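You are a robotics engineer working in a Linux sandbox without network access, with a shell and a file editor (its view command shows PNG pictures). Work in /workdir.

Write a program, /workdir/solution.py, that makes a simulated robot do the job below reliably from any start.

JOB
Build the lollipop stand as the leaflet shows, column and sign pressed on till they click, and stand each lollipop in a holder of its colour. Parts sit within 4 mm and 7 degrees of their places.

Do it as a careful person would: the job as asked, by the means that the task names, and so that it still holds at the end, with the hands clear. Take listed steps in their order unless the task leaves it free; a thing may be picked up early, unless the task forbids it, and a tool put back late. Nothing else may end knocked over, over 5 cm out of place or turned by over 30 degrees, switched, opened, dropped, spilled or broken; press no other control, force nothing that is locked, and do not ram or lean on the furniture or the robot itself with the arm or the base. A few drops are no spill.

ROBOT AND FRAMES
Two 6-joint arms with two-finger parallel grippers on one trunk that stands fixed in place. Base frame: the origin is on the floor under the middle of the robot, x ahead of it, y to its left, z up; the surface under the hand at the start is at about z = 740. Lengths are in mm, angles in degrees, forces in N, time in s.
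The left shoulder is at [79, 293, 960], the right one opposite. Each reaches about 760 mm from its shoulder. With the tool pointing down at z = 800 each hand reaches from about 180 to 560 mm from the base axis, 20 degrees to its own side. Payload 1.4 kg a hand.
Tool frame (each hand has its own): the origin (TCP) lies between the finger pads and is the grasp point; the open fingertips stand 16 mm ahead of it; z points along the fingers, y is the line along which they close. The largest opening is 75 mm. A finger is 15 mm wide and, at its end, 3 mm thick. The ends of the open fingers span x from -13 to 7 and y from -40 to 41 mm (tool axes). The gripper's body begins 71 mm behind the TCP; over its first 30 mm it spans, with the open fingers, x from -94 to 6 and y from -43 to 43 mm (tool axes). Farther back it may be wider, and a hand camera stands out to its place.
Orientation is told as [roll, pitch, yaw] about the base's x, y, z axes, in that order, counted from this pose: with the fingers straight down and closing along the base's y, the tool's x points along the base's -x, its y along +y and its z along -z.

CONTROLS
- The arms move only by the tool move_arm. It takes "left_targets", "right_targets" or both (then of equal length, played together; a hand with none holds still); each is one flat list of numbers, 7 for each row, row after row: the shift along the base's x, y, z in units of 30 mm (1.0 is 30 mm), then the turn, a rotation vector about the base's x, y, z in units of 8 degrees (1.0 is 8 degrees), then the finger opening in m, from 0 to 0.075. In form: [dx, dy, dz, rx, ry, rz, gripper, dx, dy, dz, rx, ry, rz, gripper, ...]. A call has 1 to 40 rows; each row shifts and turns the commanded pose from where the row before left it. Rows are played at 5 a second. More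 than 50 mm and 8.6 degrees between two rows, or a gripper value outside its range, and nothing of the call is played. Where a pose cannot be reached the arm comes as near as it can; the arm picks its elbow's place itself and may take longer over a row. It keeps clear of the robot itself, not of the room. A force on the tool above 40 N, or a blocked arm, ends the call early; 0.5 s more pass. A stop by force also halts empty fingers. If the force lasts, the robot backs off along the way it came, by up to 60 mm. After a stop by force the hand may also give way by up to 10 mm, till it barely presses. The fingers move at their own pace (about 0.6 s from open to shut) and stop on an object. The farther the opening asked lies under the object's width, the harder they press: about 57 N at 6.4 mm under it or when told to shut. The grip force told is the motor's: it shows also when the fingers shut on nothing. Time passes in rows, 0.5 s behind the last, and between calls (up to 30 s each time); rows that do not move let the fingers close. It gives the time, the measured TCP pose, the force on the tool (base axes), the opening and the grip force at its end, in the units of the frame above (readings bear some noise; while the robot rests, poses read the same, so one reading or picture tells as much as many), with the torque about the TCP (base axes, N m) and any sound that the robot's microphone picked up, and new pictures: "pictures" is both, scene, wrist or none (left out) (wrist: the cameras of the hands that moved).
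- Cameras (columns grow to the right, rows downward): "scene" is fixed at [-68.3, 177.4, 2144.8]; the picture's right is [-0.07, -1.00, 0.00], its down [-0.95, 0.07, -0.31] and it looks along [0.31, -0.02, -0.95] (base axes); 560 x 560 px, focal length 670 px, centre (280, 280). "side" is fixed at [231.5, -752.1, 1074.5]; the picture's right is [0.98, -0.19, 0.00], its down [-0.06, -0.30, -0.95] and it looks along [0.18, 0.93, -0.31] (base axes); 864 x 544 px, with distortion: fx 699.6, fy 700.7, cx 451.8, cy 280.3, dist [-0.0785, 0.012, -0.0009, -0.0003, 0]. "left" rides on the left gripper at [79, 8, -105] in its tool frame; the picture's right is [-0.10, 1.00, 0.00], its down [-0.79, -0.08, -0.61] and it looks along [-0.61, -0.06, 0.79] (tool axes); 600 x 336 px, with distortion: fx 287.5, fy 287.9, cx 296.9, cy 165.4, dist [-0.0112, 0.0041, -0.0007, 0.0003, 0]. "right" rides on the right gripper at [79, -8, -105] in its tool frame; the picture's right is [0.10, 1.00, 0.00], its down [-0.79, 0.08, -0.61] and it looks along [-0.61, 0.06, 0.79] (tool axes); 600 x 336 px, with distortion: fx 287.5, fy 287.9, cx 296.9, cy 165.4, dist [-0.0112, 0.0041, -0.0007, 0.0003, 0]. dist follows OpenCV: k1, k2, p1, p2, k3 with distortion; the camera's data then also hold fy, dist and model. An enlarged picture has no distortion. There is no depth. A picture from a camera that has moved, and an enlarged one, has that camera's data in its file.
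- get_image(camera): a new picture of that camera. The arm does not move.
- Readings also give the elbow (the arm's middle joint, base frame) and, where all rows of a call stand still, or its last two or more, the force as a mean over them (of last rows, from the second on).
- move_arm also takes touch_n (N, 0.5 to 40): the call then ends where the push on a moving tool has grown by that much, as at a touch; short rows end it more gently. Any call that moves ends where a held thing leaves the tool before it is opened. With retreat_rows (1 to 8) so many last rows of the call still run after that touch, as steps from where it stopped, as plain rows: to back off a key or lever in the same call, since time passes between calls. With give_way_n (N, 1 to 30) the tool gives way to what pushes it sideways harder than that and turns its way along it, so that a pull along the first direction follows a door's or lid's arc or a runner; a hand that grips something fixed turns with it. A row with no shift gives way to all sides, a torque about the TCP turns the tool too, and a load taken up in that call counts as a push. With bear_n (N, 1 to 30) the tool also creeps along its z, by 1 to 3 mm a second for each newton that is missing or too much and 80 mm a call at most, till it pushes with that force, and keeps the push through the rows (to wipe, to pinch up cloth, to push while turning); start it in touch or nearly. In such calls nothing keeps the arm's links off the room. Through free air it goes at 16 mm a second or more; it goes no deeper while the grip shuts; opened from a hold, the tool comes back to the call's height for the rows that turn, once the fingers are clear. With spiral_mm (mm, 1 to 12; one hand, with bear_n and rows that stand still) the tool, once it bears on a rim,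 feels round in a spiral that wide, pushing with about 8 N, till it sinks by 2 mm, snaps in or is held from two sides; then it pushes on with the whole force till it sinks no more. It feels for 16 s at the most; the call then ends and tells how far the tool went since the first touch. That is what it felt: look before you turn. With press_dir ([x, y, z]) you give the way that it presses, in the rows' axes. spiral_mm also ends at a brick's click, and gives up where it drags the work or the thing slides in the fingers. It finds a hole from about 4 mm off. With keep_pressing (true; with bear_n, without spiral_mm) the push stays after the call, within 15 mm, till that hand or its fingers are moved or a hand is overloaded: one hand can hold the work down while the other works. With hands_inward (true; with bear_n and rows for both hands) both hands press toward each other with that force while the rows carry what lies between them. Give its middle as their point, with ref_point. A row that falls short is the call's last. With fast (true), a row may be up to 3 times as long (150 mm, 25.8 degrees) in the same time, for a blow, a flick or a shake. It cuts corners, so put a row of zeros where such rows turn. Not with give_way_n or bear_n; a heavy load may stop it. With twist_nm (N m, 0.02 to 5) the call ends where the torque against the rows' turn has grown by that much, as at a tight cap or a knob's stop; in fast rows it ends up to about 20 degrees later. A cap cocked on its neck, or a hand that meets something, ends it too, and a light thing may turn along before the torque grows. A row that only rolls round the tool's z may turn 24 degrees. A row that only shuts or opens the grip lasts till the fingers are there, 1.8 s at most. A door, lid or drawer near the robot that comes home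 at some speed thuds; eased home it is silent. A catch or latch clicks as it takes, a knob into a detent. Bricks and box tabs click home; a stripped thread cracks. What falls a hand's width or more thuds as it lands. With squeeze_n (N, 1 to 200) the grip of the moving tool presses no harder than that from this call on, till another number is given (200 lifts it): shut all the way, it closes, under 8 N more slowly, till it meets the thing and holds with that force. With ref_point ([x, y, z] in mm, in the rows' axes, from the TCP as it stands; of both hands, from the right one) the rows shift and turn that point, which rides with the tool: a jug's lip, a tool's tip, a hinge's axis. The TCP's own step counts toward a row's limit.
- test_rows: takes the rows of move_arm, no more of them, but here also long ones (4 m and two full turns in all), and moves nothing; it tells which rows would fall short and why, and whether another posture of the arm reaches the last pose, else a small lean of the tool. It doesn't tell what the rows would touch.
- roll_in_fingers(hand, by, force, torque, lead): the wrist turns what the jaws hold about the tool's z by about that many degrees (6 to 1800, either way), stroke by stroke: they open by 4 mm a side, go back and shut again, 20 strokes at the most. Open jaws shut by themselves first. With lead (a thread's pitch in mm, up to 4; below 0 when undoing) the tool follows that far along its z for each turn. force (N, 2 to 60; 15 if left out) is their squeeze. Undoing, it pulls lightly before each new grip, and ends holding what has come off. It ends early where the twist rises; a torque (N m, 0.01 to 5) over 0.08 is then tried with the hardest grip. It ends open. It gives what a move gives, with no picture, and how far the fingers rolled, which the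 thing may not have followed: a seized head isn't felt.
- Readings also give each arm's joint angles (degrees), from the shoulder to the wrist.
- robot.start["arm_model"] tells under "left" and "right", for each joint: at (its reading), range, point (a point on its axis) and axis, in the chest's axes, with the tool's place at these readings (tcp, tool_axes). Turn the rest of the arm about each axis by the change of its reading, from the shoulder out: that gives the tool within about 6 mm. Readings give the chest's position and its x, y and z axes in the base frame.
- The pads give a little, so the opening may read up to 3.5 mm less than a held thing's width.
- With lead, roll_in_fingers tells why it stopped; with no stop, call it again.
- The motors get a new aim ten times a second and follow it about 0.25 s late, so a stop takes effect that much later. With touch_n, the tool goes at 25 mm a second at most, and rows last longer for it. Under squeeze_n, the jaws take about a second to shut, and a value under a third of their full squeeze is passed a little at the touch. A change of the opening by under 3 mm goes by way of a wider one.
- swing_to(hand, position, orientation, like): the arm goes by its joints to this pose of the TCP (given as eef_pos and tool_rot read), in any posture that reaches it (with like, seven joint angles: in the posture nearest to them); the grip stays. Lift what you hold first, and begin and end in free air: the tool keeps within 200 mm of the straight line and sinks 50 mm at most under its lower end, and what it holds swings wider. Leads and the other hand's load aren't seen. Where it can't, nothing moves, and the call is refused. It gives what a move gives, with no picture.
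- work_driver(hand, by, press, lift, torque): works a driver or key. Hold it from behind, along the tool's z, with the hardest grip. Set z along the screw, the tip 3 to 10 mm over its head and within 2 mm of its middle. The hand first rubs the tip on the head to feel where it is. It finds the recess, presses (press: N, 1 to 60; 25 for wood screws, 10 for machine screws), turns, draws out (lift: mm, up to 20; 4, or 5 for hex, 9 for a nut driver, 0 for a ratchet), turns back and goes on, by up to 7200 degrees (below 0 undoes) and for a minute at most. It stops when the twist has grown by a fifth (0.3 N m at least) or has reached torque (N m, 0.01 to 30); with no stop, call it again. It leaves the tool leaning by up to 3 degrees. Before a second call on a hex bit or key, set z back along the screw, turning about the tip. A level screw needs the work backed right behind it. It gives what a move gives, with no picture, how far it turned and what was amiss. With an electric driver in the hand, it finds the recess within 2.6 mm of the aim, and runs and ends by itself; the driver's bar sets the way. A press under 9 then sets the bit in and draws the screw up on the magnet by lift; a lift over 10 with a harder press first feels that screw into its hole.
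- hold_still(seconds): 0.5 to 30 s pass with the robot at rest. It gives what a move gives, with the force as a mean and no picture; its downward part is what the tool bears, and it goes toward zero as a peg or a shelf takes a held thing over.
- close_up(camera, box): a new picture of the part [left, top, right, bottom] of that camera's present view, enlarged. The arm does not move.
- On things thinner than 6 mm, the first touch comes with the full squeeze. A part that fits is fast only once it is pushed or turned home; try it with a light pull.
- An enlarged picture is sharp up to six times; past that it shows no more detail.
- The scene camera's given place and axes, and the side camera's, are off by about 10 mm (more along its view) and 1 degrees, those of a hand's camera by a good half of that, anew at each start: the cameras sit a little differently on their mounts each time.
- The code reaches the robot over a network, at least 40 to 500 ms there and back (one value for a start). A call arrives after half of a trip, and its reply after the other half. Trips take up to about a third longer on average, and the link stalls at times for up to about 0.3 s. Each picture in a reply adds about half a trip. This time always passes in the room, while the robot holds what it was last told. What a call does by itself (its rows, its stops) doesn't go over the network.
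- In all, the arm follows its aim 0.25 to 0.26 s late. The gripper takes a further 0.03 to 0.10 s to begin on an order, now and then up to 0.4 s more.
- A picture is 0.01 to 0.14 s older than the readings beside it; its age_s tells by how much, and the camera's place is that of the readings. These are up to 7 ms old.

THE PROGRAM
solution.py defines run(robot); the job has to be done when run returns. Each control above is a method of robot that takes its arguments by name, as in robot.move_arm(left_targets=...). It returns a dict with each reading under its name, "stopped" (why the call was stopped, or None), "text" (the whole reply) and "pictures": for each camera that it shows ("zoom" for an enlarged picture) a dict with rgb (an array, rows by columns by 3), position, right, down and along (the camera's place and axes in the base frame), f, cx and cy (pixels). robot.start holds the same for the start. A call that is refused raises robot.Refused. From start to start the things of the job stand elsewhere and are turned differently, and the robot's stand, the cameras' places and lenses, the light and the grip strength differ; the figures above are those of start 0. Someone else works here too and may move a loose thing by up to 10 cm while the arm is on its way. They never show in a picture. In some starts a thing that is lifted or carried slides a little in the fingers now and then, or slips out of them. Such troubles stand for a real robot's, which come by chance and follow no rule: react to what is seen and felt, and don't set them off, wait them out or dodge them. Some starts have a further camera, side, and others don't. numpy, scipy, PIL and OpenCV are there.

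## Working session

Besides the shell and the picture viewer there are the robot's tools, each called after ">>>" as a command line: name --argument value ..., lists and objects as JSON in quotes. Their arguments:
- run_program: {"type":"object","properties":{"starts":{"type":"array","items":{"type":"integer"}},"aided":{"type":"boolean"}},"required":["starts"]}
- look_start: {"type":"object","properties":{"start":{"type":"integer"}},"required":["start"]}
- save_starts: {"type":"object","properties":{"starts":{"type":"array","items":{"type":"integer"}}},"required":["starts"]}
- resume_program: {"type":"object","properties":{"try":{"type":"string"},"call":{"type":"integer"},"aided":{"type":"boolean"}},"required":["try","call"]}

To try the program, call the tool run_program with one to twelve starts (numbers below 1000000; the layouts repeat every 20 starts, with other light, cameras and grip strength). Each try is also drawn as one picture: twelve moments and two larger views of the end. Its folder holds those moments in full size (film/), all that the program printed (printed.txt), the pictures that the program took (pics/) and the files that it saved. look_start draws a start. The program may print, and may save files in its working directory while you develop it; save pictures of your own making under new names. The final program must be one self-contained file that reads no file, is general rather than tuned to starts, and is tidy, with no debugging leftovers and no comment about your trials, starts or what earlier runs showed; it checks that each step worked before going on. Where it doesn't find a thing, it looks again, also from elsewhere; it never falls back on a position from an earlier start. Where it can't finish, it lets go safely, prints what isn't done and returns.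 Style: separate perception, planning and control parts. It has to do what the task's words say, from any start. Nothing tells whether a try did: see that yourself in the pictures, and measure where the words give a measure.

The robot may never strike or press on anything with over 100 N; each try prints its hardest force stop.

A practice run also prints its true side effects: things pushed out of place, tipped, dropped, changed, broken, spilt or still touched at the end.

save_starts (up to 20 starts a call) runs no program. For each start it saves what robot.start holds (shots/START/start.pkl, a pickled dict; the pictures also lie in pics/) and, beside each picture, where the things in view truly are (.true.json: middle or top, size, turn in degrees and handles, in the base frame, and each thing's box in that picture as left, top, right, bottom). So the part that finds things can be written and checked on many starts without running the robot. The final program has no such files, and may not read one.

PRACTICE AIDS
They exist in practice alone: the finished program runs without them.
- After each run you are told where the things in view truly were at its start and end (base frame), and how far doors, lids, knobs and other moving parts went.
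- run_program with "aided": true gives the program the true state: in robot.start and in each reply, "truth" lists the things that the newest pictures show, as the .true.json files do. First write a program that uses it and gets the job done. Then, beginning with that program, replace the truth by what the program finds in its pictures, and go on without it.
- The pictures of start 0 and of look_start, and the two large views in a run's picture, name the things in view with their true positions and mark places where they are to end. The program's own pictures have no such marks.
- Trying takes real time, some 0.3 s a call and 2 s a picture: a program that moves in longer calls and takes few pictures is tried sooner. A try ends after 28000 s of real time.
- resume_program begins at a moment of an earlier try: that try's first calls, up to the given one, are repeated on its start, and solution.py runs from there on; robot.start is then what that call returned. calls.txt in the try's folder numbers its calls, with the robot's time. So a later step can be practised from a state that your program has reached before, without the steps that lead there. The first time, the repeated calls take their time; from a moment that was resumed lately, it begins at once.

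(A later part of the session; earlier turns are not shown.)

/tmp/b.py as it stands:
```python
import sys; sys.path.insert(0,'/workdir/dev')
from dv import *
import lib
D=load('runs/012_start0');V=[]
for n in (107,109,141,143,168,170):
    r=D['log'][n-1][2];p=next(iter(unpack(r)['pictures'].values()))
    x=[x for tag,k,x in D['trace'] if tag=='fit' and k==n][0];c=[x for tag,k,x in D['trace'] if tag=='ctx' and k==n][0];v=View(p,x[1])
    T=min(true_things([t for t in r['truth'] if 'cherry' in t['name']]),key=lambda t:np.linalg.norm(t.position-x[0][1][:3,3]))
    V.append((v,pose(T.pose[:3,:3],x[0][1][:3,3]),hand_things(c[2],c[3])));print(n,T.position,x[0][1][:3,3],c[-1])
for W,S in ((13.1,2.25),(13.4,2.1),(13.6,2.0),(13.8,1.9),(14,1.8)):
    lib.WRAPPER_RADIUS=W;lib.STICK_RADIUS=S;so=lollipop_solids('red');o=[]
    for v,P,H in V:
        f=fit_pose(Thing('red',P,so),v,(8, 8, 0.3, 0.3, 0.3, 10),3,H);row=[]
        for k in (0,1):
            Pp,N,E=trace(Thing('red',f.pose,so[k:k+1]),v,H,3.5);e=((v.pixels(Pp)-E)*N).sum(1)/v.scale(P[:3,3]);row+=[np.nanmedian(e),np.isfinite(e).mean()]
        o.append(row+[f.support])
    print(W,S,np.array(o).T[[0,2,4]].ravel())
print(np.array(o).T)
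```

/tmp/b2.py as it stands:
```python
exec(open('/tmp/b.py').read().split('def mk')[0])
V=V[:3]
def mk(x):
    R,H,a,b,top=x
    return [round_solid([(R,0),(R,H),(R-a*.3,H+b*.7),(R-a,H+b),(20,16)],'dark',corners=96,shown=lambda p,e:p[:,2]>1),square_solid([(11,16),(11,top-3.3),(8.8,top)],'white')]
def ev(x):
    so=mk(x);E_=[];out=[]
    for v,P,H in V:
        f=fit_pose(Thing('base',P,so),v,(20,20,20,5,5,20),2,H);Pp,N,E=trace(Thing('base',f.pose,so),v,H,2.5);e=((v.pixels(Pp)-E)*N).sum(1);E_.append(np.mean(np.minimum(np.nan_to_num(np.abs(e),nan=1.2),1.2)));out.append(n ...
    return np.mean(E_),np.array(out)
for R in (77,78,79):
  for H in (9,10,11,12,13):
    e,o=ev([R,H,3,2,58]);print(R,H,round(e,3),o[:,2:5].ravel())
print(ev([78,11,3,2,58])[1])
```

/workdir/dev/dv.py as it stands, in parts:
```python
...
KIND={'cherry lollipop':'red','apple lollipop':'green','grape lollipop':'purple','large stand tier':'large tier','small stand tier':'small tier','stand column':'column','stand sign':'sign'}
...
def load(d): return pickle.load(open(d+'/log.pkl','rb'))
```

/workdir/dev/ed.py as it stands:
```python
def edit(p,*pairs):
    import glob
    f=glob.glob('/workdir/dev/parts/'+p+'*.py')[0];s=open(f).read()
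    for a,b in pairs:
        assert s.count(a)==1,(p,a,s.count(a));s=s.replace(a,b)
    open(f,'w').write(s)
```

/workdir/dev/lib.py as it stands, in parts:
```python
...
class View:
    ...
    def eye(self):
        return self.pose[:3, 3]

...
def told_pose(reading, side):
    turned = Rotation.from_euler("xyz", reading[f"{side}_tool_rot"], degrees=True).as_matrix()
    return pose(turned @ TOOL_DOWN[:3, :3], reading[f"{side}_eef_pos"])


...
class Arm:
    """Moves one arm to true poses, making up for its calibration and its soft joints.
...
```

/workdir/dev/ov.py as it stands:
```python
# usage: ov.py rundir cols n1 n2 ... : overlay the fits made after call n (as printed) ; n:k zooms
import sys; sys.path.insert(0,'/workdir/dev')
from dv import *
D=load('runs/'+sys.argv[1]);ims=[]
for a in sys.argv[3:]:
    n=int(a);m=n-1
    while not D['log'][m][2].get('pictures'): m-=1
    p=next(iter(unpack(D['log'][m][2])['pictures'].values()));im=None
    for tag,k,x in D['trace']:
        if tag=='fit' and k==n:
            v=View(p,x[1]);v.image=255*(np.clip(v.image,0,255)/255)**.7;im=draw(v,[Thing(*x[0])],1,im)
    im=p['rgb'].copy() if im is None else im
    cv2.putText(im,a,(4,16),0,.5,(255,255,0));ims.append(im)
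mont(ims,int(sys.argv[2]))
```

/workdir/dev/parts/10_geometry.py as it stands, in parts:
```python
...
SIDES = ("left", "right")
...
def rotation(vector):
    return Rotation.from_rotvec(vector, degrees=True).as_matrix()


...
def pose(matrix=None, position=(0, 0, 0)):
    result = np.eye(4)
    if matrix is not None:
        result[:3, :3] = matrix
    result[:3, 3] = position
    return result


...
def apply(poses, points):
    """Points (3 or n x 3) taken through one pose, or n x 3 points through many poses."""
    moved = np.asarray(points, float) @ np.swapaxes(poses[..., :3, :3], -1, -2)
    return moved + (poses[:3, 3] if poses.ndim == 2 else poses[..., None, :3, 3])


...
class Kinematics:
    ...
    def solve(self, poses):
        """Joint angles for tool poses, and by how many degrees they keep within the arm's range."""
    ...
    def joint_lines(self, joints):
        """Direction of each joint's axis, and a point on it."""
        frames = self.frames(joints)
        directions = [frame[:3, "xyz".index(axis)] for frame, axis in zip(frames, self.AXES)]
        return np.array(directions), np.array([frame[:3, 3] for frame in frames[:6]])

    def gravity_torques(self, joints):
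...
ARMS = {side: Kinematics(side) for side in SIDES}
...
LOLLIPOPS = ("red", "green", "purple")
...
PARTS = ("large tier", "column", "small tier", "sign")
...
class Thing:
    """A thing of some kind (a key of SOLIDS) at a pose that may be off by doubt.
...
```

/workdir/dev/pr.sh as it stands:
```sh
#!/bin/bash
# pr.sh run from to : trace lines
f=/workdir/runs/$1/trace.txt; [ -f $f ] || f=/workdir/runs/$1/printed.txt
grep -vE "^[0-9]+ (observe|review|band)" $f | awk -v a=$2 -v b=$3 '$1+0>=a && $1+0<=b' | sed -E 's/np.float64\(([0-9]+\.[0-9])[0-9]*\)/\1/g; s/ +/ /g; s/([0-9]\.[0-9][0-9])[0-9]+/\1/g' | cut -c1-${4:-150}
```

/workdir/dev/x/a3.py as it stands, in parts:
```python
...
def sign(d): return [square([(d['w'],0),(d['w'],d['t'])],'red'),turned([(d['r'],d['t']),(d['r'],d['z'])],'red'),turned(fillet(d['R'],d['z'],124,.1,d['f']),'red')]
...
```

>>> run_program --starts '[0,3,7,12,13,19]' --aided true

```text
start 0: the program ran to its end; ended at 1364 s after 650 calls; force stops 0; side effects: none; picture: runs/015_start0/film.png
truly, at the start (base frame, mm): large stand tier middle [467.0, 355.0, 752.0], turned -90.0 degrees; small stand tier middle [464.0, -91.0, 752.0], turned 174.0 degrees; cherry lollipop middle [341.0, -138.0, 748.0], turned -92.0 degrees; apple lollipop middle [266.0, 191.0, 748.0], turned -76.0 degrees; cherry lollipop middle [316.0, 525.0, 748.0], turned -82.0 degrees; apple lollipop middle [268.0, 605.0, 748.0], turned -78.0 degrees; cherry lollipop middle [272.0, 70.0, 748.0], turned -118.0 degrees; apple lollipop middle [274.0, 471.0, 748.0], turned -91.0 degrees; cherry lollipop middle [312.0, -197.0, 748.0], turned -91.0 degrees; apple lollipop middle [350.0, -271.0, 748.0], turned -74.0 degrees; grape lollipop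 middle [304.0, -73.0, 748.0], turned -87.0 degrees; grape lollipop middle [291.0, 338.0, 748.0], turned -56.0 degrees; grape lollipop middle [335.0, -20.0, 748.0], turned -87.0 degrees; grape lollipop middle [263.0, 417.0, 748.0], turned -81.0 degrees; stand column middle [429.0, 482.0, 806.0], turned 46.0 degrees; stand sign middle [588.0, -174.0, 802.0], turned 106.0 degrees
truly, at the end (base frame, mm): large stand tier middle [435.0, 170.0, 768.0], turned -90.0 degrees; small stand tier middle [435.0, 171.0, 882.0], turned -90.0 degrees; cherry lollipop middle [431.0, 96.0, 808.0], turned -59.0 degrees; apple lollipop middle [487.0, 218.0, 808.0], turned -61.0 degrees; cherry lollipop middle [505.0, 168.0, 808.0], turned -111.0 degrees; apple lollipop middle [380.0, 221.0, 808.0], turned -131.0 degrees; cherry lollipop middle [433.0, 241.0, 808.0], turned -80.0 degrees; apple lollipop middle [487.0, 116.0, 808.0], turned -41.0 degrees; cherry lollipop middle [360.0, 169.0, 808.0], turned -31.0 degrees; apple lollipop middle [383.0, 115.0, 808.0], turned -51.0 degrees; grape lollipop middle [404.0, 197.0, 922.0], turned -101.0 degrees; grape lollipop middle [461.0, 140.0, 922.0], turned -103.0 degrees; grape lollipop middle [460.0, 198.0, 922.0], turned -93.0 degrees; grape lollipop middle [406.0, 139.0, 922.0], turned -111.0 degrees; stand column middle [435.0, 170.0, 846.0], turned 0.0 degrees; stand sign middle [435.0, 170.0, 956.0], turned 180.0 degrees
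remaining 0 setbacks [(366, 'the right arm does not get to its pose'), (412, 'the small tier is not where it was'), (604, 'the right arm does not get to its pose')] real 1357

start 3: the program ran to its end; ended at 1281 s after 632 calls; force stops 0; side effects: none; picture: runs/015_start3/film.png
truly, at the start (base frame, mm): large stand tier middle [553.0, 335.0, 752.0], turned 178.0 degrees; small stand tier middle [577.0, -103.0, 752.0], turned -142.0 degrees; cherry lollipop middle [379.0, -188.0, 748.0], turned -98.0 degrees; apple lollipop middle [341.0, 147.0, 748.0], turned -82.0 degrees; cherry lollipop middle [393.0, 475.0, 748.0], turned -92.0 degrees; apple lollipop middle [408.0, 583.0, 748.0], turned -125.0 degrees; cherry lollipop middle [311.0, 38.0, 748.0], turned -67.0 degrees; apple lollipop middle [364.0, 422.0, 748.0], turned -98.0 degrees; cherry lollipop middle [347.0, -256.0, 748.0], turned -94.0 degrees; apple lollipop middle [407.0, -353.0, 748.0], turned -84.0 degrees; grape lollipop middle [404.0, -112.0, 748.0], turned -89.0 degrees; grape lollipop middle [328.0, 301.0, 748.0], turned -80.0 degrees; grape lollipop middle [420.0, -29.0, 748.0], turned -81.0 degrees; grape lollipop middle [374.0, 373.0, 748.0], turned -89.0 degrees; stand column middle [560.0, 488.0, 806.0], turned 78.0 degrees; stand sign middle [594.0, -329.0, 802.0], turned -152.0 degrees
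truly, at the end (base frame, mm): large stand tier middle [485.0, 120.0, 768.0], turned 180.0 degrees; small stand tier middle [485.0, 120.0, 882.0], turned -89.0 degrees; cherry lollipop middle [409.0, 122.0, 808.0], turned -52.0 degrees; apple lollipop middle [432.0, 172.0, 808.0], turned -82.0 degrees; cherry lollipop middle [555.0, 121.0, 808.0], turned -113.0 degrees; apple lollipop middle [533.0, 67.0, 808.0], turned -103.0 degrees; cherry lollipop middle [485.0, 195.0, 808.0], turned -92.0 degrees; apple lollipop middle [536.0, 173.0, 808.0], turned -122.0 degrees; cherry lollipop middle [482.0, 49.0, 808.0], turned -63.0 degrees; apple lollipop middle [431.0, 70.0, 808.0], turned -41.0 degrees; grape lollipop middle [460.0, 93.0, 922.0], turned -111.0 degrees; grape lollipop middle [513.0, 151.0, 922.0], turned -102.0 degrees; grape lollipop middle [513.0, 96.0, 922.0], turned -102.0 degrees; grape lollipop middle [456.0, 151.0, 922.0], turned -131.0 degrees; stand column middle [485.0, 120.0, 846.0], turned 89.0 degrees; stand sign middle [485.0, 120.0, 956.0], turned -90.0 degrees
remaining 0 setbacks [(59, 'the left arm does not get to its pose'), (81, 'the large tier is not where it was')] real 1309

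start 7: the program ran to its end; ended at 1727 s after 865 calls; force stops 0; side effects: none; picture: runs/015_start7/film.png
truly, at the start (base frame, mm): large stand tier middle [607.0, 304.0, 752.0], turned -112.0 degrees; small stand tier middle [582.0, -157.0, 752.0], turned 68.0 degrees; cherry lollipop middle [375.0, -230.0, 748.0], turned -85.0 degrees; apple lollipop middle [393.0, 90.0, 748.0], turned -85.0 degrees; cherry lollipop middle [390.0, 437.0, 748.0], turned -94.0 degrees; apple lollipop middle [365.0, 499.0, 748.0], turned -78.0 degrees; cherry lollipop middle [376.0, -43.0, 748.0], turned -92.0 degrees; apple lollipop middle [359.0, 378.0, 748.0], turned -94.0 degrees; cherry lollipop middle [428.0, -296.0, 748.0], turned -76.0 degrees; apple lollipop middle [487.0, -401.0, 748.0], turned -114.0 degrees; grape lollipop middle [417.0, -160.0, 748.0], turned -80.0 degrees; grape lollipop middle [428.0, 206.0, 748.0], turned -108.0 degrees; grape lollipop middle [431.0, -105.0, 748.0], turned -95.0 degrees; grape lollipop middle [389.0, 308.0, 748.0], turned -59.0 degrees; stand column middle [583.0, 511.0, 806.0], turned -6.0 degrees; stand sign middle [583.0, -385.0, 802.0], turned -113.0 degrees
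truly, at the end (base frame, mm): large stand tier middle [535.0, 70.0, 768.0], turned -90.0 degrees; small stand tier middle [535.0, 70.0, 882.0], turned 90.0 degrees; cherry lollipop middle [534.0, 1.0, 808.0], turned -60.0 degrees; apple lollipop middle [486.0, 19.0, 808.0], turned -129.0 degrees; cherry lollipop middle [532.0, 144.0, 808.0], turned -109.0 degrees; apple lollipop middle [589.0, 120.0, 808.0], turned -130.0 degrees; cherry lollipop middle [605.0, 73.0, 808.0], turned -150.0 degrees; apple lollipop middle [480.0, 120.0, 808.0], turned -129.0 degrees; cherry lollipop middle [458.0, 71.0, 808.0], turned -47.0 degrees; apple lollipop middle [583.0, 17.0, 808.0], turned -48.0 degrees; grape lollipop middle [560.0, 40.0, 922.0], turned -69.0 degrees; grape lollipop middle [560.0, 97.0, 922.0], turned -121.0 degrees; grape lollipop middle [503.0, 43.0, 922.0], turned -128.0 degrees; grape lollipop middle [505.0, 99.0, 922.0], turned -109.0 degrees; stand column middle [535.0, 70.0, 846.0], turned 0.0 degrees; stand sign middle [535.0, 70.0, 956.0], turned -90.0 degrees
remaining 0 setbacks [(128, 'the left arm does not get to its pose'), (244, 'the right arm does not get to its pose'), (468, 'the right arm does not get to its pose'), (645, 'the purple lollipop does not go into its holder'), (679, "the purple lollipop can't be brought to its holder")] real 1691

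start 12: the program ran to its end; ended at 1434 s after 762 calls; force stops 0; side effects: none; picture: runs/015_start12/film.png
truly, at the start (base frame, mm): large stand tier middle [426.0, 271.0, 752.0], turned 3.0 degrees; small stand tier middle [445.0, -111.0, 752.0], turned 88.0 degrees; cherry lollipop middle [237.0, -232.0, 748.0], turned -89.0 degrees; apple lollipop middle [260.0, 207.0, 748.0], turned -91.0 degrees; cherry lollipop middle [267.0, 426.0, 748.0], turned -80.0 degrees; apple lollipop middle [273.0, 539.0, 748.0], turned -126.0 degrees; cherry lollipop middle [274.0, -37.0, 748.0], turned -89.0 degrees; apple lollipop middle [244.0, 373.0, 748.0], turned -86.0 degrees; cherry lollipop middle [217.0, -290.0, 748.0], turned -74.0 degrees; apple lollipop middle [359.0, -392.0, 748.0], turned -63.0 degrees; grape lollipop middle [267.0, -187.0, 748.0], turned -91.0 degrees; grape lollipop middle [246.0, 257.0, 748.0], turned -93.0 degrees; grape lollipop middle [265.0, -135.0, 748.0], turned -84.0 degrees; grape lollipop middle [213.0, 324.0, 748.0], turned -89.0 degrees; stand column middle [462.0, 494.0, 806.0], turned 57.0 degrees; stand sign middle [394.0, -256.0, 802.0], turned 88.0 degrees
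truly, at the end (base frame, mm): large stand tier middle [385.0, 70.0, 768.0], turned 0.0 degrees; small stand tier middle [385.0, 70.0, 882.0], turned -180.0 degrees; cherry lollipop middle [308.0, 71.0, 808.0], turned -29.0 degrees; apple lollipop middle [330.0, 121.0, 808.0], turned -129.0 degrees; cherry lollipop middle [456.0, 72.0, 808.0], turned 171.0 degrees; apple lollipop middle [434.0, 123.0, 808.0], turned -150.0 degrees; cherry lollipop middle [381.0, -4.0, 808.0], turned -60.0 degrees; apple lollipop middle [330.0, 17.0, 808.0], turned -140.0 degrees; cherry lollipop middle [382.0, 143.0, 808.0], turned -89.0 degrees; apple lollipop middle [433.0, 19.0, 808.0], turned -40.0 degrees; grape lollipop middle [411.0, 98.0, 922.0], turned -119.0 degrees; grape lollipop middle [356.0, 95.0, 922.0], turned -129.0 degrees; grape lollipop middle [354.0, 42.0, 922.0], turned -59.0 degrees; grape lollipop middle [410.0, 40.0, 922.0], turned -109.0 degrees; stand column middle [385.0, 70.0, 846.0], turned 0.0 degrees; stand sign middle [385.0, 70.0, 956.0], turned 90.0 degrees
remaining 0 setbacks [(172, 'the left arm does not get to its pose'), (317, 'the right arm does not get to its pose'), (433, 'the left arm does not get to its pose')] real 1450

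start 13: the program ran to its end; ended at 1471 s after 750 calls; force stops 0; side effects: none; picture: runs/015_start13/film.png
truly, at the start (base frame, mm): large stand tier middle [605.0, 388.0, 752.0], turned 74.0 degrees; small stand tier middle [555.0, -105.0, 752.0], turned 95.0 degrees; cherry lollipop middle [356.0, -172.0, 748.0], turned -87.0 degrees; apple lollipop middle [424.0, 242.0, 748.0], turned -78.0 degrees; cherry lollipop middle [391.0, 482.0, 748.0], turned -90.0 degrees; apple lollipop middle [468.0, 574.0, 748.0], turned -108.0 degrees; cherry lollipop middle [358.0, 44.0, 748.0], turned -70.0 degrees; apple lollipop middle [353.0, 427.0, 748.0], turned -98.0 degrees; cherry lollipop middle [446.0, -224.0, 748.0], turned -89.0 degrees; apple lollipop middle [535.0, -340.0, 748.0], turned -93.0 degrees; grape lollipop middle [435.0, -116.0, 748.0], turned -90.0 degrees; grape lollipop middle [417.0, 308.0, 748.0], turned -89.0 degrees; grape lollipop middle [394.0, -37.0, 748.0], turned -95.0 degrees; grape lollipop middle [407.0, 376.0, 748.0], turned -88.0 degrees; stand column middle [762.0, 427.0, 806.0], turned 180.0 degrees; stand sign middle [651.0, 35.0, 802.0], turned 0.0 degrees
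truly, at the end (base frame, mm): large stand tier middle [535.0, 120.0, 768.0], turned 90.0 degrees; small stand tier middle [535.0, 120.0, 882.0], turned -180.0 degrees; cherry lollipop middle [532.0, 45.0, 808.0], turned -58.0 degrees; apple lollipop middle [481.0, 173.0, 808.0], turned -79.0 degrees; cherry lollipop middle [611.0, 117.0, 808.0], turned -147.0 degrees; apple lollipop middle [585.0, 174.0, 808.0], turned -139.0 degrees; cherry lollipop middle [535.0, 195.0, 808.0], turned -108.0 degrees; apple lollipop middle [485.0, 69.0, 808.0], turned -109.0 degrees; cherry lollipop middle [465.0, 120.0, 808.0], turned -79.0 degrees; apple lollipop middle [583.0, 67.0, 808.0], turned -48.0 degrees; grape lollipop middle [506.0, 95.0, 922.0], turned -48.0 degrees; grape lollipop middle [507.0, 151.0, 922.0], turned -89.0 degrees; grape lollipop middle [562.0, 151.0, 922.0], turned -109.0 degrees; grape lollipop middle [560.0, 90.0, 922.0], turned -105.0 degrees; stand column middle [535.0, 120.0, 846.0], turned 180.0 degrees; stand sign middle [535.0, 120.0, 956.0], turned 0.0 degrees
remaining 0 setbacks [(57, 'the left arm does not get to its pose'), (358, 'the right arm does not get to its pose'), (531, 'the small tier slipped out of the fingers'), (532, 'the left arm stopped in row 2 (left hand): the hel')] real 1463

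start 19: the program ran to its end; ended at 1295 s after 620 calls; force stops 0; side effects: none; picture: runs/015_start19/film.png
truly, at the start (base frame, mm): large stand tier middle [444.0, 253.0, 752.0], turned -80.0 degrees; small stand tier middle [461.0, -148.0, 752.0], turned 33.0 degrees; cherry lollipop middle [285.0, -274.0, 748.0], turned -98.0 degrees; apple lollipop middle [272.0, 158.0, 748.0], turned -90.0 degrees; cherry lollipop middle [335.0, 381.0, 748.0], turned -89.0 degrees; apple lollipop middle [346.0, 485.0, 748.0], turned -122.0 degrees; cherry lollipop middle [212.0, -18.0, 748.0], turned -108.0 degrees; apple lollipop middle [255.0, 325.0, 748.0], turned -95.0 degrees; cherry lollipop middle [256.0, -336.0, 748.0], turned -79.0 degrees; apple lollipop middle [217.0, -416.0, 748.0], turned -114.0 degrees; grape lollipop middle [223.0, -208.0, 748.0], turned -82.0 degrees; grape lollipop middle [246.0, 209.0, 748.0], turned -92.0 degrees; grape lollipop middle [290.0, -108.0, 748.0], turned -70.0 degrees; grape lollipop middle [269.0, 270.0, 748.0], turned -93.0 degrees; stand column middle [225.0, 525.0, 806.0], turned 143.0 degrees; stand sign middle [410.0, -294.0, 802.0], turned -55.0 degrees
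truly, at the end (base frame, mm): large stand tier middle [385.0, 20.0, 768.0], turned -91.0 degrees; small stand tier middle [385.0, 20.0, 882.0], turned -1.0 degrees; cherry lollipop middle [382.0, -52.0, 808.0], turned -60.0 degrees; apple lollipop middle [334.0, -33.0, 808.0], turned -130.0 degrees; cherry lollipop middle [455.0, 18.0, 808.0], turned -111.0 degrees; apple lollipop middle [335.0, 70.0, 808.0], turned -130.0 degrees; cherry lollipop middle [383.0, 91.0, 808.0], turned -110.0 degrees; apple lollipop middle [440.0, 70.0, 808.0], turned -131.0 degrees; cherry lollipop middle [309.0, 21.0, 808.0], turned -20.0 degrees; apple lollipop middle [433.0, -32.0, 808.0], turned -50.0 degrees; grape lollipop middle [409.0, -9.0, 922.0], turned -51.0 degrees; grape lollipop middle [355.0, 45.0, 922.0], turned -110.0 degrees; grape lollipop middle [359.0, -10.0, 922.0], turned -121.0 degrees; grape lollipop middle [410.0, 48.0, 922.0], turned -110.0 degrees; stand column middle [385.0, 20.0, 846.0], turned 89.0 degrees; stand sign middle [385.0, 20.0, 956.0], turned -1.0 degrees
remaining 0 setbacks [] real 1285
```

View /workdir/runs/015_start13/film.png

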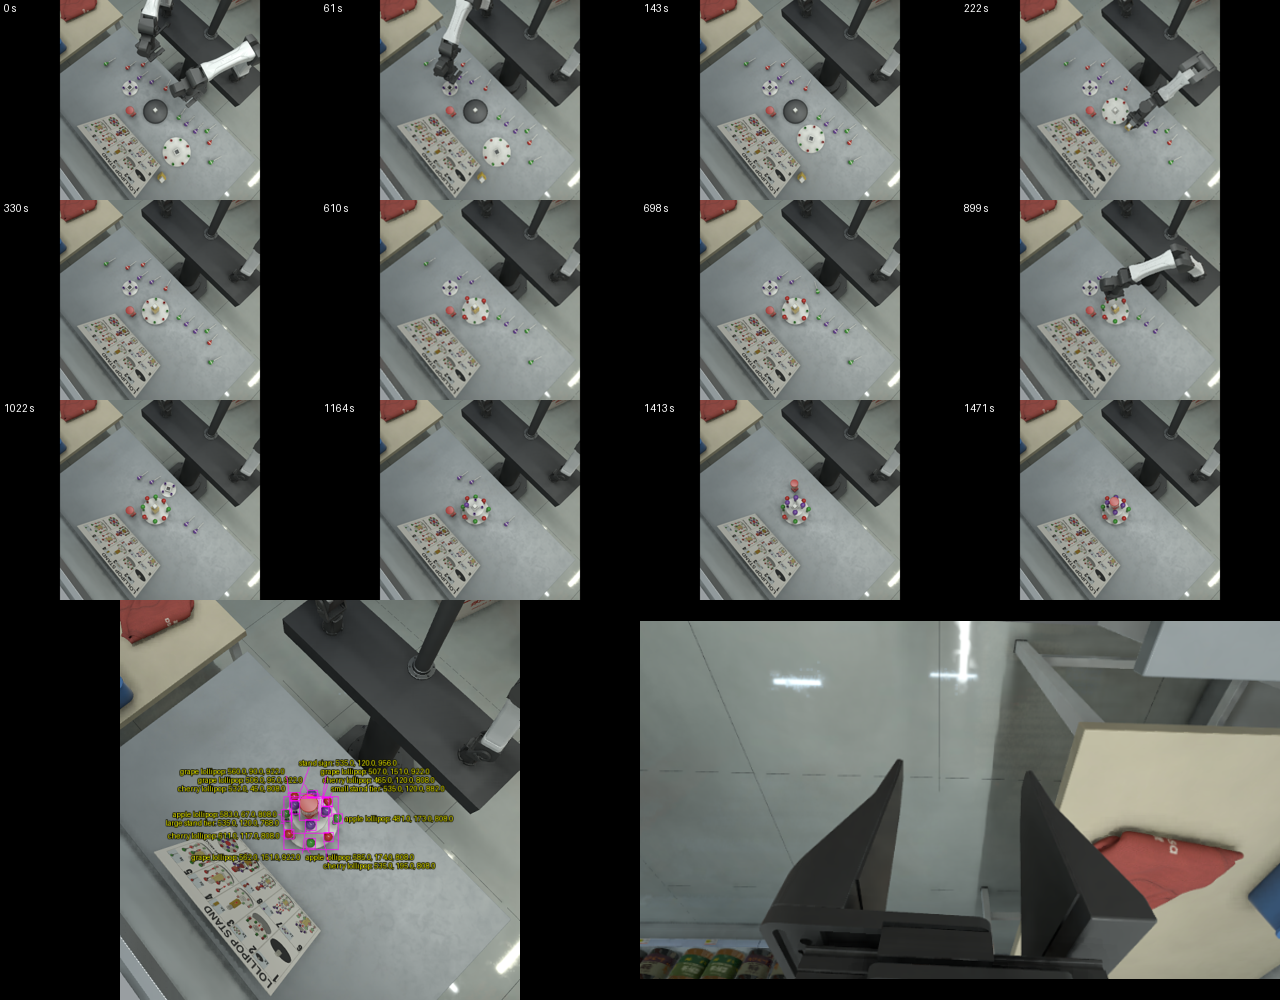

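```bash
cd /workdir; cp solution.py dev/sol_015.py
for r in 0 3 7 12 13; do echo "== $r"; grep -B3 "does not get to" runs/015_start$r/trace.txt | grep -vE "observe|band" | sed -E 's/ +/ /g; s/([0-9]\.[0-9][0-9])[0-9]+/\1/g' | cut -c1-140; done | head -70; grep -c reset runs/015_*/trace.txt
```

```text
== 0
359 stand large tier 0.96 235
366 settle [3.09 3.29 1.26 1.86 3.69 4.38 6.53 5.49]
366 SETBACK the right arm does not get to its pose
--
601 stand small tier 0.0 0
601 stand column 0.0 0
604 settle [24.58 26.1 26.51 26.82]
604 SETBACK the right arm does not get to its pose
== 3
56 held 0.97 534 [-0.01 0. 0.03 -0. -0. 0.01]
56 stand base 0.0 0
59 settle [1.39 4.78 4.05 4.04]
59 SETBACK the left arm does not get to its pose
== 7
120 stand large tier 0.99 143
128 settle [2.79 4.87 1.54 2.91 2.25 1.49 4.81 5.07 5.04]
128 SETBACK the left arm does not get to its pose
--
239 measure red 0.77 87 [ 0.11 -0.58 -0.14]
244 settle [4.8 4.22 4.06 4.24]
244 SETBACK the right arm does not get to its pose
--
465 stand column 1.0 65
468 settle [4.94 4.79 5.21 4.95]
468 SETBACK the right arm does not get to its pose
== 12
165 stand large tier 0.96 247
172 settle [3.3 5.9 2.7 1.88 1.37 4.19 4.71 4.12]
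172 SETBACK the left arm does not get to its pose
--
312 measure red 0.86 113 [ 1.58 0.84 -0.11]
317 settle [4.8 4.59 4.53 4.23]
317 SETBACK the right arm does not get to its pose
--
428 measure green 0.86 108 [ 0.25 0.18 -0.39]
433 settle [4.88 5.31 4.59 4.58]
433 SETBACK the left arm does not get to its pose
== 13
54 held 0.97 557 [ 0.01 0. -0.03 0.02 -0.01 0.02]
54 stand base 0.0 0
57 settle [4.41 4.27 4.53 4.5 ]
57 SETBACK the left arm does not get to its pose
--
346 stand large tier 0.97 168
358 settle [1.34 1.48 3.59 4.08 3.39 1.86 2.54 1.53 1.97 1.51 1.64 4.23]
358 SETBACK the right arm does not get to its pose
runs/015_start0/trace.txt:1
runs/015_start12/trace.txt:1
runs/015_start13/trace.txt:2
runs/015_start19/trace.txt:0
runs/015_start3/trace.txt:0
runs/015_start7/trace.txt:2
```

```bash
cd /workdir && cat dev/x/b2.py; for a in "3 54 59 l" "7 239 244 r" "12 312 317 r" "12 428 433 l" "7 464 468 r" "13 53 57 l" "0 596 604 r"; do set -- $a; echo "== $a"; python dev/x/b2.py 015_start$1 $2 $3 $4 0 | tail -7 | cut -c1-170; done
```

```text
import sys; sys.path.insert(0,'/workdir/dev')
from dv import *
def misses(run):
  D=load('runs/'+run);cmd={s:told_pose(D['start'],s) for s in SIDES}
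  for n,(name,kw,r) in enumerate(D['log'],1):
    if name=='swing_to': cmd[kw['hand']]=told_pose({kw['hand']+'_eef_pos':kw['position'],kw['hand']+'_tool_rot':kw['orientation']},kw['hand'])
    if name!='move_arm': continue
    s='left' if 'left_targets' in kw else 'right'
    for row in np.reshape(kw[s+'_targets'],(-1,7)): cmd[s]=pose(rotation(row[3:6]*8)@cmd[s][:3,:3],cmd[s][:3,3]+row[:3]*30)
    act=told_pose(r,s)
    if r['stopped']: cmd[s]=act
    yield n,s,cmd[s],act,r
if __name__=='__main__':
  for n,s,c,a,r in misses(sys.argv[1]):
    if int(sys.argv[2])<=n<=int(sys.argv[3]) and s[0] in sys.argv[4]:
        d=ARMS[s].solve(a)[0]-ARMS[s].solve(c)[0]
        if np.abs(d).max()>float(sys.argv[5]): print(n,s[0],a[:3,3].round(),(a[:3,3]-c[:3,3]).round(1),d.round(1),r[s+'_wrist_force'],[k for k in r if not k.startswith(('left','right','chest')) and k not in('clock','text','stopped','pictures','truth')])
== 3 54 59 l
55 l [480. 119. 829.] [ 0.7 -2.6  3.5] [-0.4 -0.  -0.8  0.8  0.3 -0.1] [-0.7, -0.8, 0.7] []
57 l [478. 121. 823.] [-1.1 -1.4  1.7] [-0.3 -0.2 -0.   0.3  0.2 -0. ] [-1.7, 0.5, 0.8] []
58 l [478. 120. 824.] [-3.6  0.5 -8.8] [-0.   1.1  0.   0.2 -0.2 -0.2] [9.1, -3.2, -2.6] []
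59 l [478. 121. 824.] [ -4.3   1.1 -11.5] [-0.1  1.2  0.5 -0.3  0.2  0.1] [-1.1, 0.2, -2.8] []
== 7 239 244 r
240 r [ 456. -288.  784.] [-1.  -1.1  3.6] [-0.  -0.8  0.5 -0.  -0.3  0.3] [-4.9, -0.5, 0.9] []
241 r [ 451. -290.  760.] [-1.3 -0.2  2.8] [ 0.1 -0.7  0.5  0.1 -0.3  0.2] [-4.9, 0.6, 1.2] []
242 r [ 452. -288.  760.] [-2.2 -1.6  1.4] [-0.1 -0.7  0.9 -0.4 -0.3  0. ] [-2.9, -0.3, 1.0] []
243 r [ 452. -290.  760.] [-2.5 -0.3  1.1] [ 0.1 -0.7  1.  -0.4 -0.3  0.2] [-5.3, 0.1, 0.8] []
244 r [ 452. -288.  760.] [-2.  -1.3  1.2] [-0.  -0.7  0.9 -0.4 -0.3 -0. ] [-2.4, -0.2, 0.3] []
== 12 312 317 r
313 r [285. -26. 780.] [-3.7 -2.1  2.3] [ 0.2 -1.1  1.2 -0.3  0.   0.1] [-2.5, -2.7, 0.5] []
314 r [284. -30. 759.] [-0.9 -1.2  4.6] [ 0.1 -1.2  0.7  0.1 -0.1 -0.1] [-0.1, 0.9, 2.4] []
315 r [284. -29. 759.] [-1.4 -2.7  3.2] [-0.1 -1.   0.9  0.1  0.  -0. ] [-2.1, -2.8, 2.4] []
316 r [286. -30. 759.] [-2.8 -5.1  3.4] [-0.  -0.9  0.8  0.8 -0.4  0.2] [-3.4, -3.1, 3.7] []
317 r [284. -29. 759.] [-2.  -5.6  3.5] [-0.1 -0.9  0.7  0.9 -0.4 -0.1] [-2.6, -3.2, 2.5] []
== 12 428 433 l
429 l [271. 373. 782.] [-1.9  0.2  2.7] [ 0.4 -1.   0.6  0.1 -0.2 -0.3] [1.9, -0.6, 1.0] []
430 l [266. 372. 761.] [-1.6  0.8  3.4] [ 0.5 -1.4  0.9 -0.2 -0.2 -0. ] [0.4, 0.7, 2.9] []
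431 l [266. 372. 760.] [-4.  -0.3  1.2] [ 0.3 -0.7  0.9 -0.1 -0.2  0.3] [-3.3, -0.7, 1.3] []
432 l [266. 371. 759.] [-6.5 -0.5  1.6] [ 0.2 -0.6  1.   0.3  0.2  0.2] [-2.4, -0.8, 1.1] []
433 l [266. 371. 759.] [-6.7 -0.8  1.1] [ 0.3 -0.4  0.9  0.3  0.1 -0.2] [-2.1, -0.3, 1.1] []
== 7 464 468 r
464 r [525.  77. 947.] [ -3.6   0.3 -13.2] [ 0.2  1.1  0.1  0.6  0.3 -0.3] [3.8, 5.1, 0.1] []
466 r [526.  75. 946.] [ -3.7   1.8 -12. ] [ 0.3  1.3 -0.6  1.1  0.3  0.2] [9.5, 11.7, 2.3] []
467 r [527.  75. 945.] [ -2.8   1.7 -13.2] [ 0.2  1.4 -0.3  0.6  0.3  0.1] [1.8, 2.2, -0.8] []
468 r [526.  74. 946.] [ -3.5   0.5 -12.5] [ 0.2  1.   0.1  0.6  0.3 -0.1] [-0.3, 0.7, -0.4] []
== 13 53 57 l
53 l [528. 122. 831.] [-6.3 -0.2 -1.5] [-0.3 -0.4  0.9  0.5  0.1  0.1] [4.2, -1.5, -1.3] []
55 l [529. 122. 830.] [-5.5 -1.9 -7.5] [-0.3  0.6  0.5  0.1 -0.5 -0.3] [4.3, -2.5, -1.0] []
56 l [529. 122. 830.] [-3.2 -3.   1.3] [-0.3 -0.8  1.2 -0.6 -0.3 -0.3] [-0.7, 0.4, 0.0] []
57 l [529. 122. 830.] [-3.2 -2.9  1.5] [-0.3 -0.8  1.2 -0.6 -0.4 -0.3] [1.3, -1.8, 0.9] []
== 0 596 604 r
598 r [ 346.  161. 1011.] [-4.7 -6.2 -4.8] [ 0.  -0.7  1.3  0.9  0.2 -0.3] [-3.0, -4.9, -2.1] []
600 r [ 417.  161. 1011.] [-19.5  -1.3  -3. ] [ 0.9 -1.7  2.4  1.5  1.2  1.3] [-10.8, -10.0, -4.7] []
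602 r [ 416.  163. 1007.] [-22.9  -0.4  -4.7] [ 0.9 -1.4  2.1  2.2  2.1  1.5] [3.4, 5.9, 4.8] []
603 r [ 417.  163. 1006.] [-22.7  -0.2  -6.3] [ 0.9 -1.   1.5  2.6  2.2  1.4] [-4.6, -1.8, 0.0] []
604 r [ 417.  164. 1004.] [-22.3   0.1  -8.2] [ 0.9 -0.7  1.3  2.7  2.2  1.5] [-8.2, -6.3, -1.7] []
```

```bash
cd /workdir && dev/pr.sh 015_start0 570 650 150 | head -50; python dev/ov.py 015_start0 2 594 596 599 601
```

```text
573 settle [1.54 1.37 1.57 2.03 2.04 1.81 1.45 1.06]
574 dip [ 0.32 -0.52 -0.94]
575 down [ 1.79 -0.21 -0.44]
576 stand small tier 0.96 269
576 mouth 0.75 0.00
579 stands 0.92
581 ==== next sign [ 593.22 -168.26 740.23] None {'left': 0.0, 'right': 0.0}
584 measure sign 0.93 198 [-2.4 0.93 -1.29]
586 measure sign 0.91 293 [-1.34 0.1 -1.53]
591 settle [3.42 2.75 1.58 1.35]
592 closed 44.4 [76.6 0.23 67.72 1. ]
594 held 0.93 238 [ 0.75 -0.67 0.92 -0.27 0.67 -1.72]
596 held 0.88 225 [ 0.29 -0.03 0.01 -0. -0.17 -0.37]
597 stand small tier 0.95 278
597 stand column 0.94 47
599 held 0.9 234 [-0.07 -0.02 -0.36 0.08 0.16 -0. ]
601 held 0.83 214 [-0.12 0.11 0.02 -0.05 0.03 -0.3 ]
601 stand small tier 0.0 0
601 stand column 0.0 0
604 settle [24.58 26.1 26.51 26.82]
604 SETBACK the right arm does not get to its pose
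605 held 0.8 206 [-0.05 0.09 -0. 0.1 -0.01 -0.07]
615 ==== next sign [302.05 242.31 739.44] None {'left': 0.0, 'right': 0.0}
618 measure sign 0.73 172 [-11.58 -2.4 -0.25]
620 measure sign 0.87 318 [ 0.8 -0.26 0.65]
622 settle [1.39]
623 closed 44.2 [ 20.63 -0.62 101.4 1. ]
625 held 0.92 246 [-0.63 -0.69 0.5 -0.13 -0.06 -0.12]
627 held 0.85 224 [ 0.01 0.02 0.01 0. 0.01 -0.06]
628 stand small tier 0.92 256
628 stand column 0.93 68
630 held 0.82 217 [-0.07 0.03 0.08 0.01 0.01 0.06]
632 held 0.8 219 [-0.01 0.01 -0.02 0.01 0.02 -0.07]
632 stand small tier 0.89 91
632 stand column 0.0 0
636 settle [2.54 2.9 1.14 1.66 0.8 ]
637 engage [-0.88 -0.62 -1.33]
638 lowered [-0.4 -0.08 0.75] []
639 pressed 5 [-1.14 -1.29 -0.55] ['snap'] [5.7, -1.8, 7.3] None
644 stand small tier 0.94 144
644 stand column 0.0 0
644 stand sign 0.88 205
644 seated [ 0.04 -0.06 -0.02 0.04 -0.09 -0.05]
```

View /workdir/view/a.png

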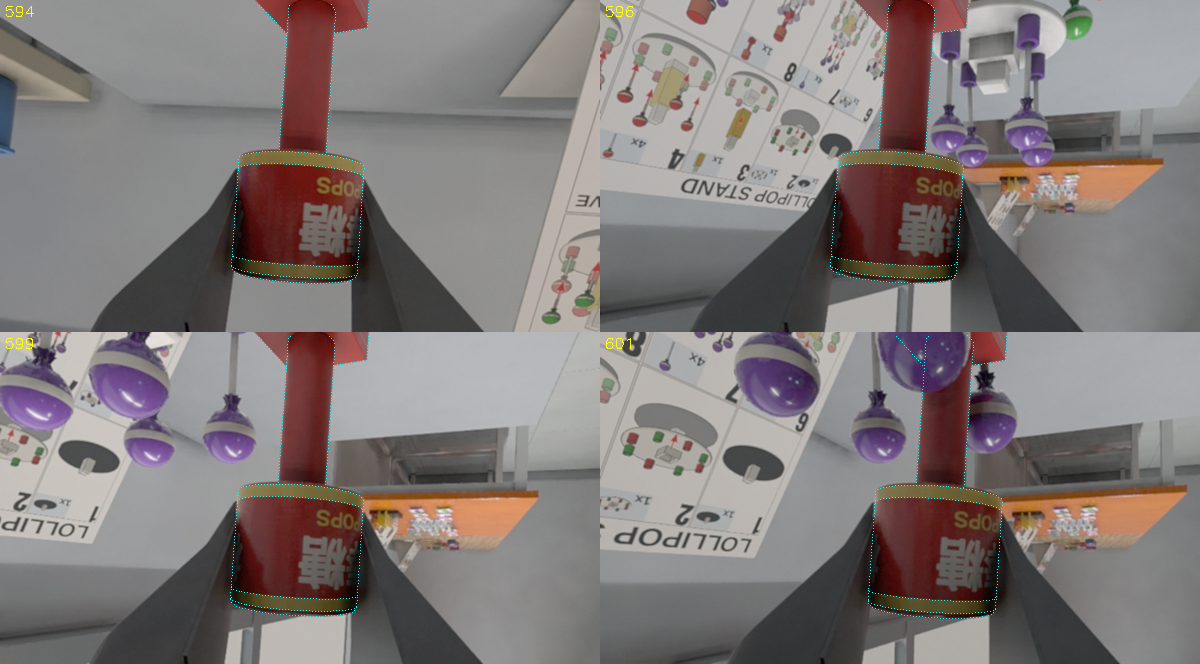

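```bash
cd /workdir && cat > dev/x/c1.py <<'E'
# believed vs true centre of the held part at each picture
import sys; sys.path.insert(0,'/workdir/dev')
from dv import *
NAME={v:k for k,v in KIND.items()};H={'sign':62,'column':66,'large tier':12,'small tier':12}
for run in sys.argv[2:]:
  D=load('runs/'+run)
  for tag,k,x in D['trace']:
    if tag=='ctx' and x[4] is not None and x[4][0]==sys.argv[1]:
        P=x[2]@x[4][1];c=apply(P,(0,0,H[x[4][0]]));T=[t for t in D['log'][k-1][2].get('truth') or [] if t['name']==NAME[x[4][0]]]
        b=[p for n,p in x[5] if n=='base'][0]
        if T: print(run[4:],k,x[0][0],'rel base',(c-b[:3,3]).round(1),'true',T[0]['centre'],T[0]['tilt'],'base',b[:3,3].round(1),'tool tilt',np.degrees(np.arccos(-x[2][2,2])).round())
E
python dev/x/c1.py sign 015_start0 015_start3 015_start7 | head -30
```

```text
start0 594 r rel base [ 151.8 -342.3  103.9] true [582.0, -175.0, 845.0] 2 base [431.7 175.1 741. ] tool tilt 49.0
start0 596 r rel base [   0.7 -165.1  244.3] true [432.0, 5.0, 983.0] 1 base [431.7 175.1 741. ] tool tilt 50.0
start0 597 r rel base [   0.7 -165.   244.3] true [432.0, 5.0, 983.0] 1 base [431.7 175.1 741. ] tool tilt 50.0
start0 599 r rel base [-87.9  -4.3 234.6] true [346.0, 167.0, 973.0] 2 base [432.  175.1 739.8] tool tilt 49.0
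start0 601 r rel base [-18.9  -2.5 232.8] true [411.0, 170.0, 973.0] 4 base [432.  175.1 739.8] tool tilt 48.0
start0 605 r rel base [-19.3  -0.2 225. ] true [411.0, 172.0, 965.0] 4 base [432.  175.1 739.8] tool tilt 48.0
start0 625 l rel base [-141.7   63.9  115. ] true [293.0, 237.0, 855.0] 1 base [432.  175.1 739.7] tool tilt 15.0
start0 627 l rel base [-85.5 -39.8 248.9] true [348.0, 132.0, 989.0] 1 base [432.  175.1 739.7] tool tilt 14.0
start0 628 l rel base [-85.5 -39.7 248.9] true [348.0, 132.0, 989.0] 1 base [432.  175.1 739.7] tool tilt 14.0
start0 630 l rel base [-85.7  -0.5 240.6] true [347.0, 170.0, 980.0] 0 base [432.  175.1 739.7] tool tilt 14.0
start0 632 l rel base [ -0.6   0.9 238.1] true [433.0, 170.0, 979.0] 0 base [432.  175.1 739.7] tool tilt 14.0
start3 597 r rel base [ 120.4 -449.3  109.8] true [593.0, -328.0, 849.0] 1 base [489.5 141.3 742.6] tool tilt 49.0
start3 599 r rel base [ -59.2 -190.5  248.5] true [420.0, -68.0, 985.0] 1 base [489.5 141.3 742.6] tool tilt 50.0
start3 600 r rel base [ -59.2 -190.4  248.5] true [420.0, -68.0, 985.0] 1 base [489.5 141.3 742.6] tool tilt 50.0
start3 602 r rel base [  0.7 -87.3 236.2] true [483.0, 33.0, 975.0] 1 base [489.8 141.2 741.3] tool tilt 49.0
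start3 604 r rel base [ -1.1  -7.5 235.9] true [483.0, 111.0, 975.0] 2 base [489.8 141.2 741.3] tool tilt 48.0
start7 837 r rel base [  32.7 -457.1  106.6] true [579.0, -385.0, 845.0] 0 base [533.7  60.2 740.1] tool tilt 49.0
start7 839 r rel base [-187.8  -56.9  249.2] true [347.0, 10.0, 985.0] 1 base [533.7  60.2 740.1] tool tilt 49.0
start7 840 r rel base [-187.8  -56.9  249.1] true [347.0, 10.0, 985.0] 1 base [533.7  60.2 740.1] tool tilt 49.0
start7 842 r rel base [-85.1   0.5 236.3] true [447.0, 71.0, 975.0] 1 base [534.2  60.8 738.9] tool tilt 48.0
start7 844 r rel base [ -0.3  -0.4 235.8] true [532.0, 72.0, 975.0] 1 base [534.2  60.8 738.9] tool tilt 48.0
```

```bash
cd /workdir && cat > dev/x/b3.py <<'E'
import sys; sys.path.insert(0,'/workdir/dev')
from dv import *
def samples(run):
  D=load('runs/'+run);cmd={s:told_pose(D['start'],s) for s in SIDES};out=[]
  ctx=[(k,x[0],x[4]) for tag,k,x in D['trace'] if tag=='ctx' and x[4] is not None]
  for n,(name,kw,r) in enumerate(D['log'],1):
    if 'refused' in r: continue
    if name=='swing_to': cmd[kw['hand']]=told_pose({kw['hand']+'_eef_pos':kw['position'],kw['hand']+'_tool_rot':kw['orientation']},kw['hand'])
    if name!='move_arm': continue
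    s='left' if 'left_targets' in kw else 'right';C=[cmd[s]]
    for row in np.reshape(kw[s+'_targets'],(-1,7)): cmd[s]=pose(rotation(row[3:6]*8)@cmd[s][:3,:3],cmd[s][:3,3]+row[:3]*30);C.append(cmd[s])
    act=told_pose(r,s)
    if r['stopped']: cmd[s]=act;continue
    if len(C)<6: continue
    Q=ARMS[s].solve(np.array(C))[0];q=ARMS[s].solve(act)[0];d=Q[-1]-Q[-4];mono=(np.diff(Q[-4:],axis=0)*np.sign(d)>=-1e-3).all(0)
    dirn=np.where((np.abs(d)>2.5)&mono,np.sign(d),0)
    kind=None;c=np.zeros(3)
    if r[s+'_grip_force']>5 and r[s+'_opening']>8:
        k,_,L=min(((abs(k-n),sd,L) for k,sd,L in ctx if sd==s),key=lambda t:t[0],default=(0,0,('?',np.eye(4))));kind=L[0];c=Thing(*L).middle if kind!='?' else c
        if kind in LOLLIPOPS: kind='pop'
    ax,pv=ARMS[s].joint_lines(q);tau=np.cross(ax,apply(act,c)-pv)[:,2]*9.81/1000
    out.append(dict(n=n,s=s,e=Q[-1]-q,dir=dirn,kind=kind,sag=np.degrees(tau/Arm.STIFFNESS),g=ARMS[s].gravity_torques(q),q=q))
  return out
if __name__=='__main__':
  ALL=[]
  for run in sys.argv[1:]:
    S=samples(run);ALL+=S
    for s in SIDES:
        F=[];B=[];R=[]
        for j in range(6):
            X=[(x['dir'][j],x['e'][j]) for x in S if x['s']==s and x['dir'][j] and x['kind'] in(None,'pop')];X=np.array(X)
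            p,m=np.median(X[X[:,0]>0,1]),np.median(X[X[:,0]<0,1]);F.append((p-m)/2);B.append((p+m)/2);R.append(1.48*np.median(np.abs(X[:,1]-np.where(X[:,0]>0,p,m))))
        print(run[4:].ljust(8),s[0],'F',np.array(F),'B',np.array(B),'sd',np.array(R))
        for x in S:
            if x['s']==s: x['r']=x['e']-x['dir']*np.array(F)-np.array(B)
  for kind in PARTS:
    for J in([1,2],[3,4]):
      a=np.array([(x['sag'][j],x['r'][j]) for x in ALL if x['kind']==kind for j in J if x['dir'][j]]);print(kind,J,len(a),'kg',(a[:,0]@a[:,1]/(a[:,0]@a[:,0])).round(3),end='; ')
    print()
  pickle.dump(ALL,open('/tmp/fr.pkl','wb'))
E
python dev/x/b3.py 015_start{0,3,7,12,13,19}
```

```text
start0   l F [0.39 0.7  0.46 0.36 0.45 0.24] B [ 0.16 -0.27 -0.22  0.37 -0.1   0.06] sd [0.19 0.39 0.41 0.39 0.17 0.31]
start0   r F [0.17 0.67 0.63 0.33 0.48 0.3 ] B [-0.02 -0.01 -0.42  0.36 -0.05  0.12] sd [0.23 0.26 0.28 0.41 0.24 0.24]
start3   l F [0.2  0.63 0.4  0.2  0.52 0.21] B [ 0.13  0.06 -0.25  0.24 -0.02  0.01] sd [0.16 0.37 0.36 0.36 0.14 0.19]
start3   r F [0.25 0.62 0.44 0.35 0.37 0.29] B [-0.02  0.01 -0.07  0.19  0.05  0.14] sd [0.15 0.28 0.34 0.56 0.09 0.14]
start7   l F [0.42 0.71 0.57 0.32 0.41 0.21] B [ 0.    0.12 -0.33  0.21  0.04  0.  ] sd [0.19 0.25 0.52 0.45 0.12 0.17]
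start7   r F [0.03 0.71 0.62 0.27 0.28 0.39] B [ 0.    0.08 -0.26  0.3   0.29  0.03] sd [0.17 0.27 0.35 0.47 0.18 0.24]
start12  l F [0.18 0.61 0.41 0.27 0.37 0.37] B [ 0.03  0.08 -0.15  0.01 -0.05  0.04] sd [0.25 0.3  0.36 0.25 0.12 0.22]
start12  r F [0.3  0.66 0.24 0.23 0.07 0.27] B [-0.06  0.3  -0.07  0.06 -0.29  0.04] sd [0.17 0.3  0.41 0.42 0.96 0.17]
start13  l F [0.29 0.64 0.55 0.24 0.43 0.28] B [ 0.08  0.02 -0.04  0.13 -0.08 -0.01] sd [0.21 0.44 0.39 0.39 0.14 0.21]
start13  r F [0.25 0.67 0.41 0.28 0.41 0.2 ] B [-0.11 -0.04  0.09  0.03  0.08  0.13] sd [0.18 0.32 0.29 0.38 0.12 0.33]
start19  l F [-0.01  0.53  0.55  0.22  0.35  0.25] B [ 0.08 -0.04 -0.19  0.12 -0.01  0.16] sd [0.2  0.35 0.55 0.36 0.27 0.36]
start19  r F [ 0.26  0.51  0.52  0.29 -0.31  0.3 ] B [ 0.01  0.15  0.06 -0.15 -0.39 -0.09] sd [0.19 0.21 0.26 0.19 0.82 0.21]
large tier [1, 2] 30 kg 0.19; large tier [3, 4] 25 kg 0.183; 
column [1, 2] 31 kg 0.033; column [3, 4] 16 kg 0.083; 
small tier [1, 2] 39 kg 0.075; small tier [3, 4] 30 kg 0.079; 
sign [1, 2] 40 kg 0.043; sign [3, 4] 29 kg 0.045; 
```

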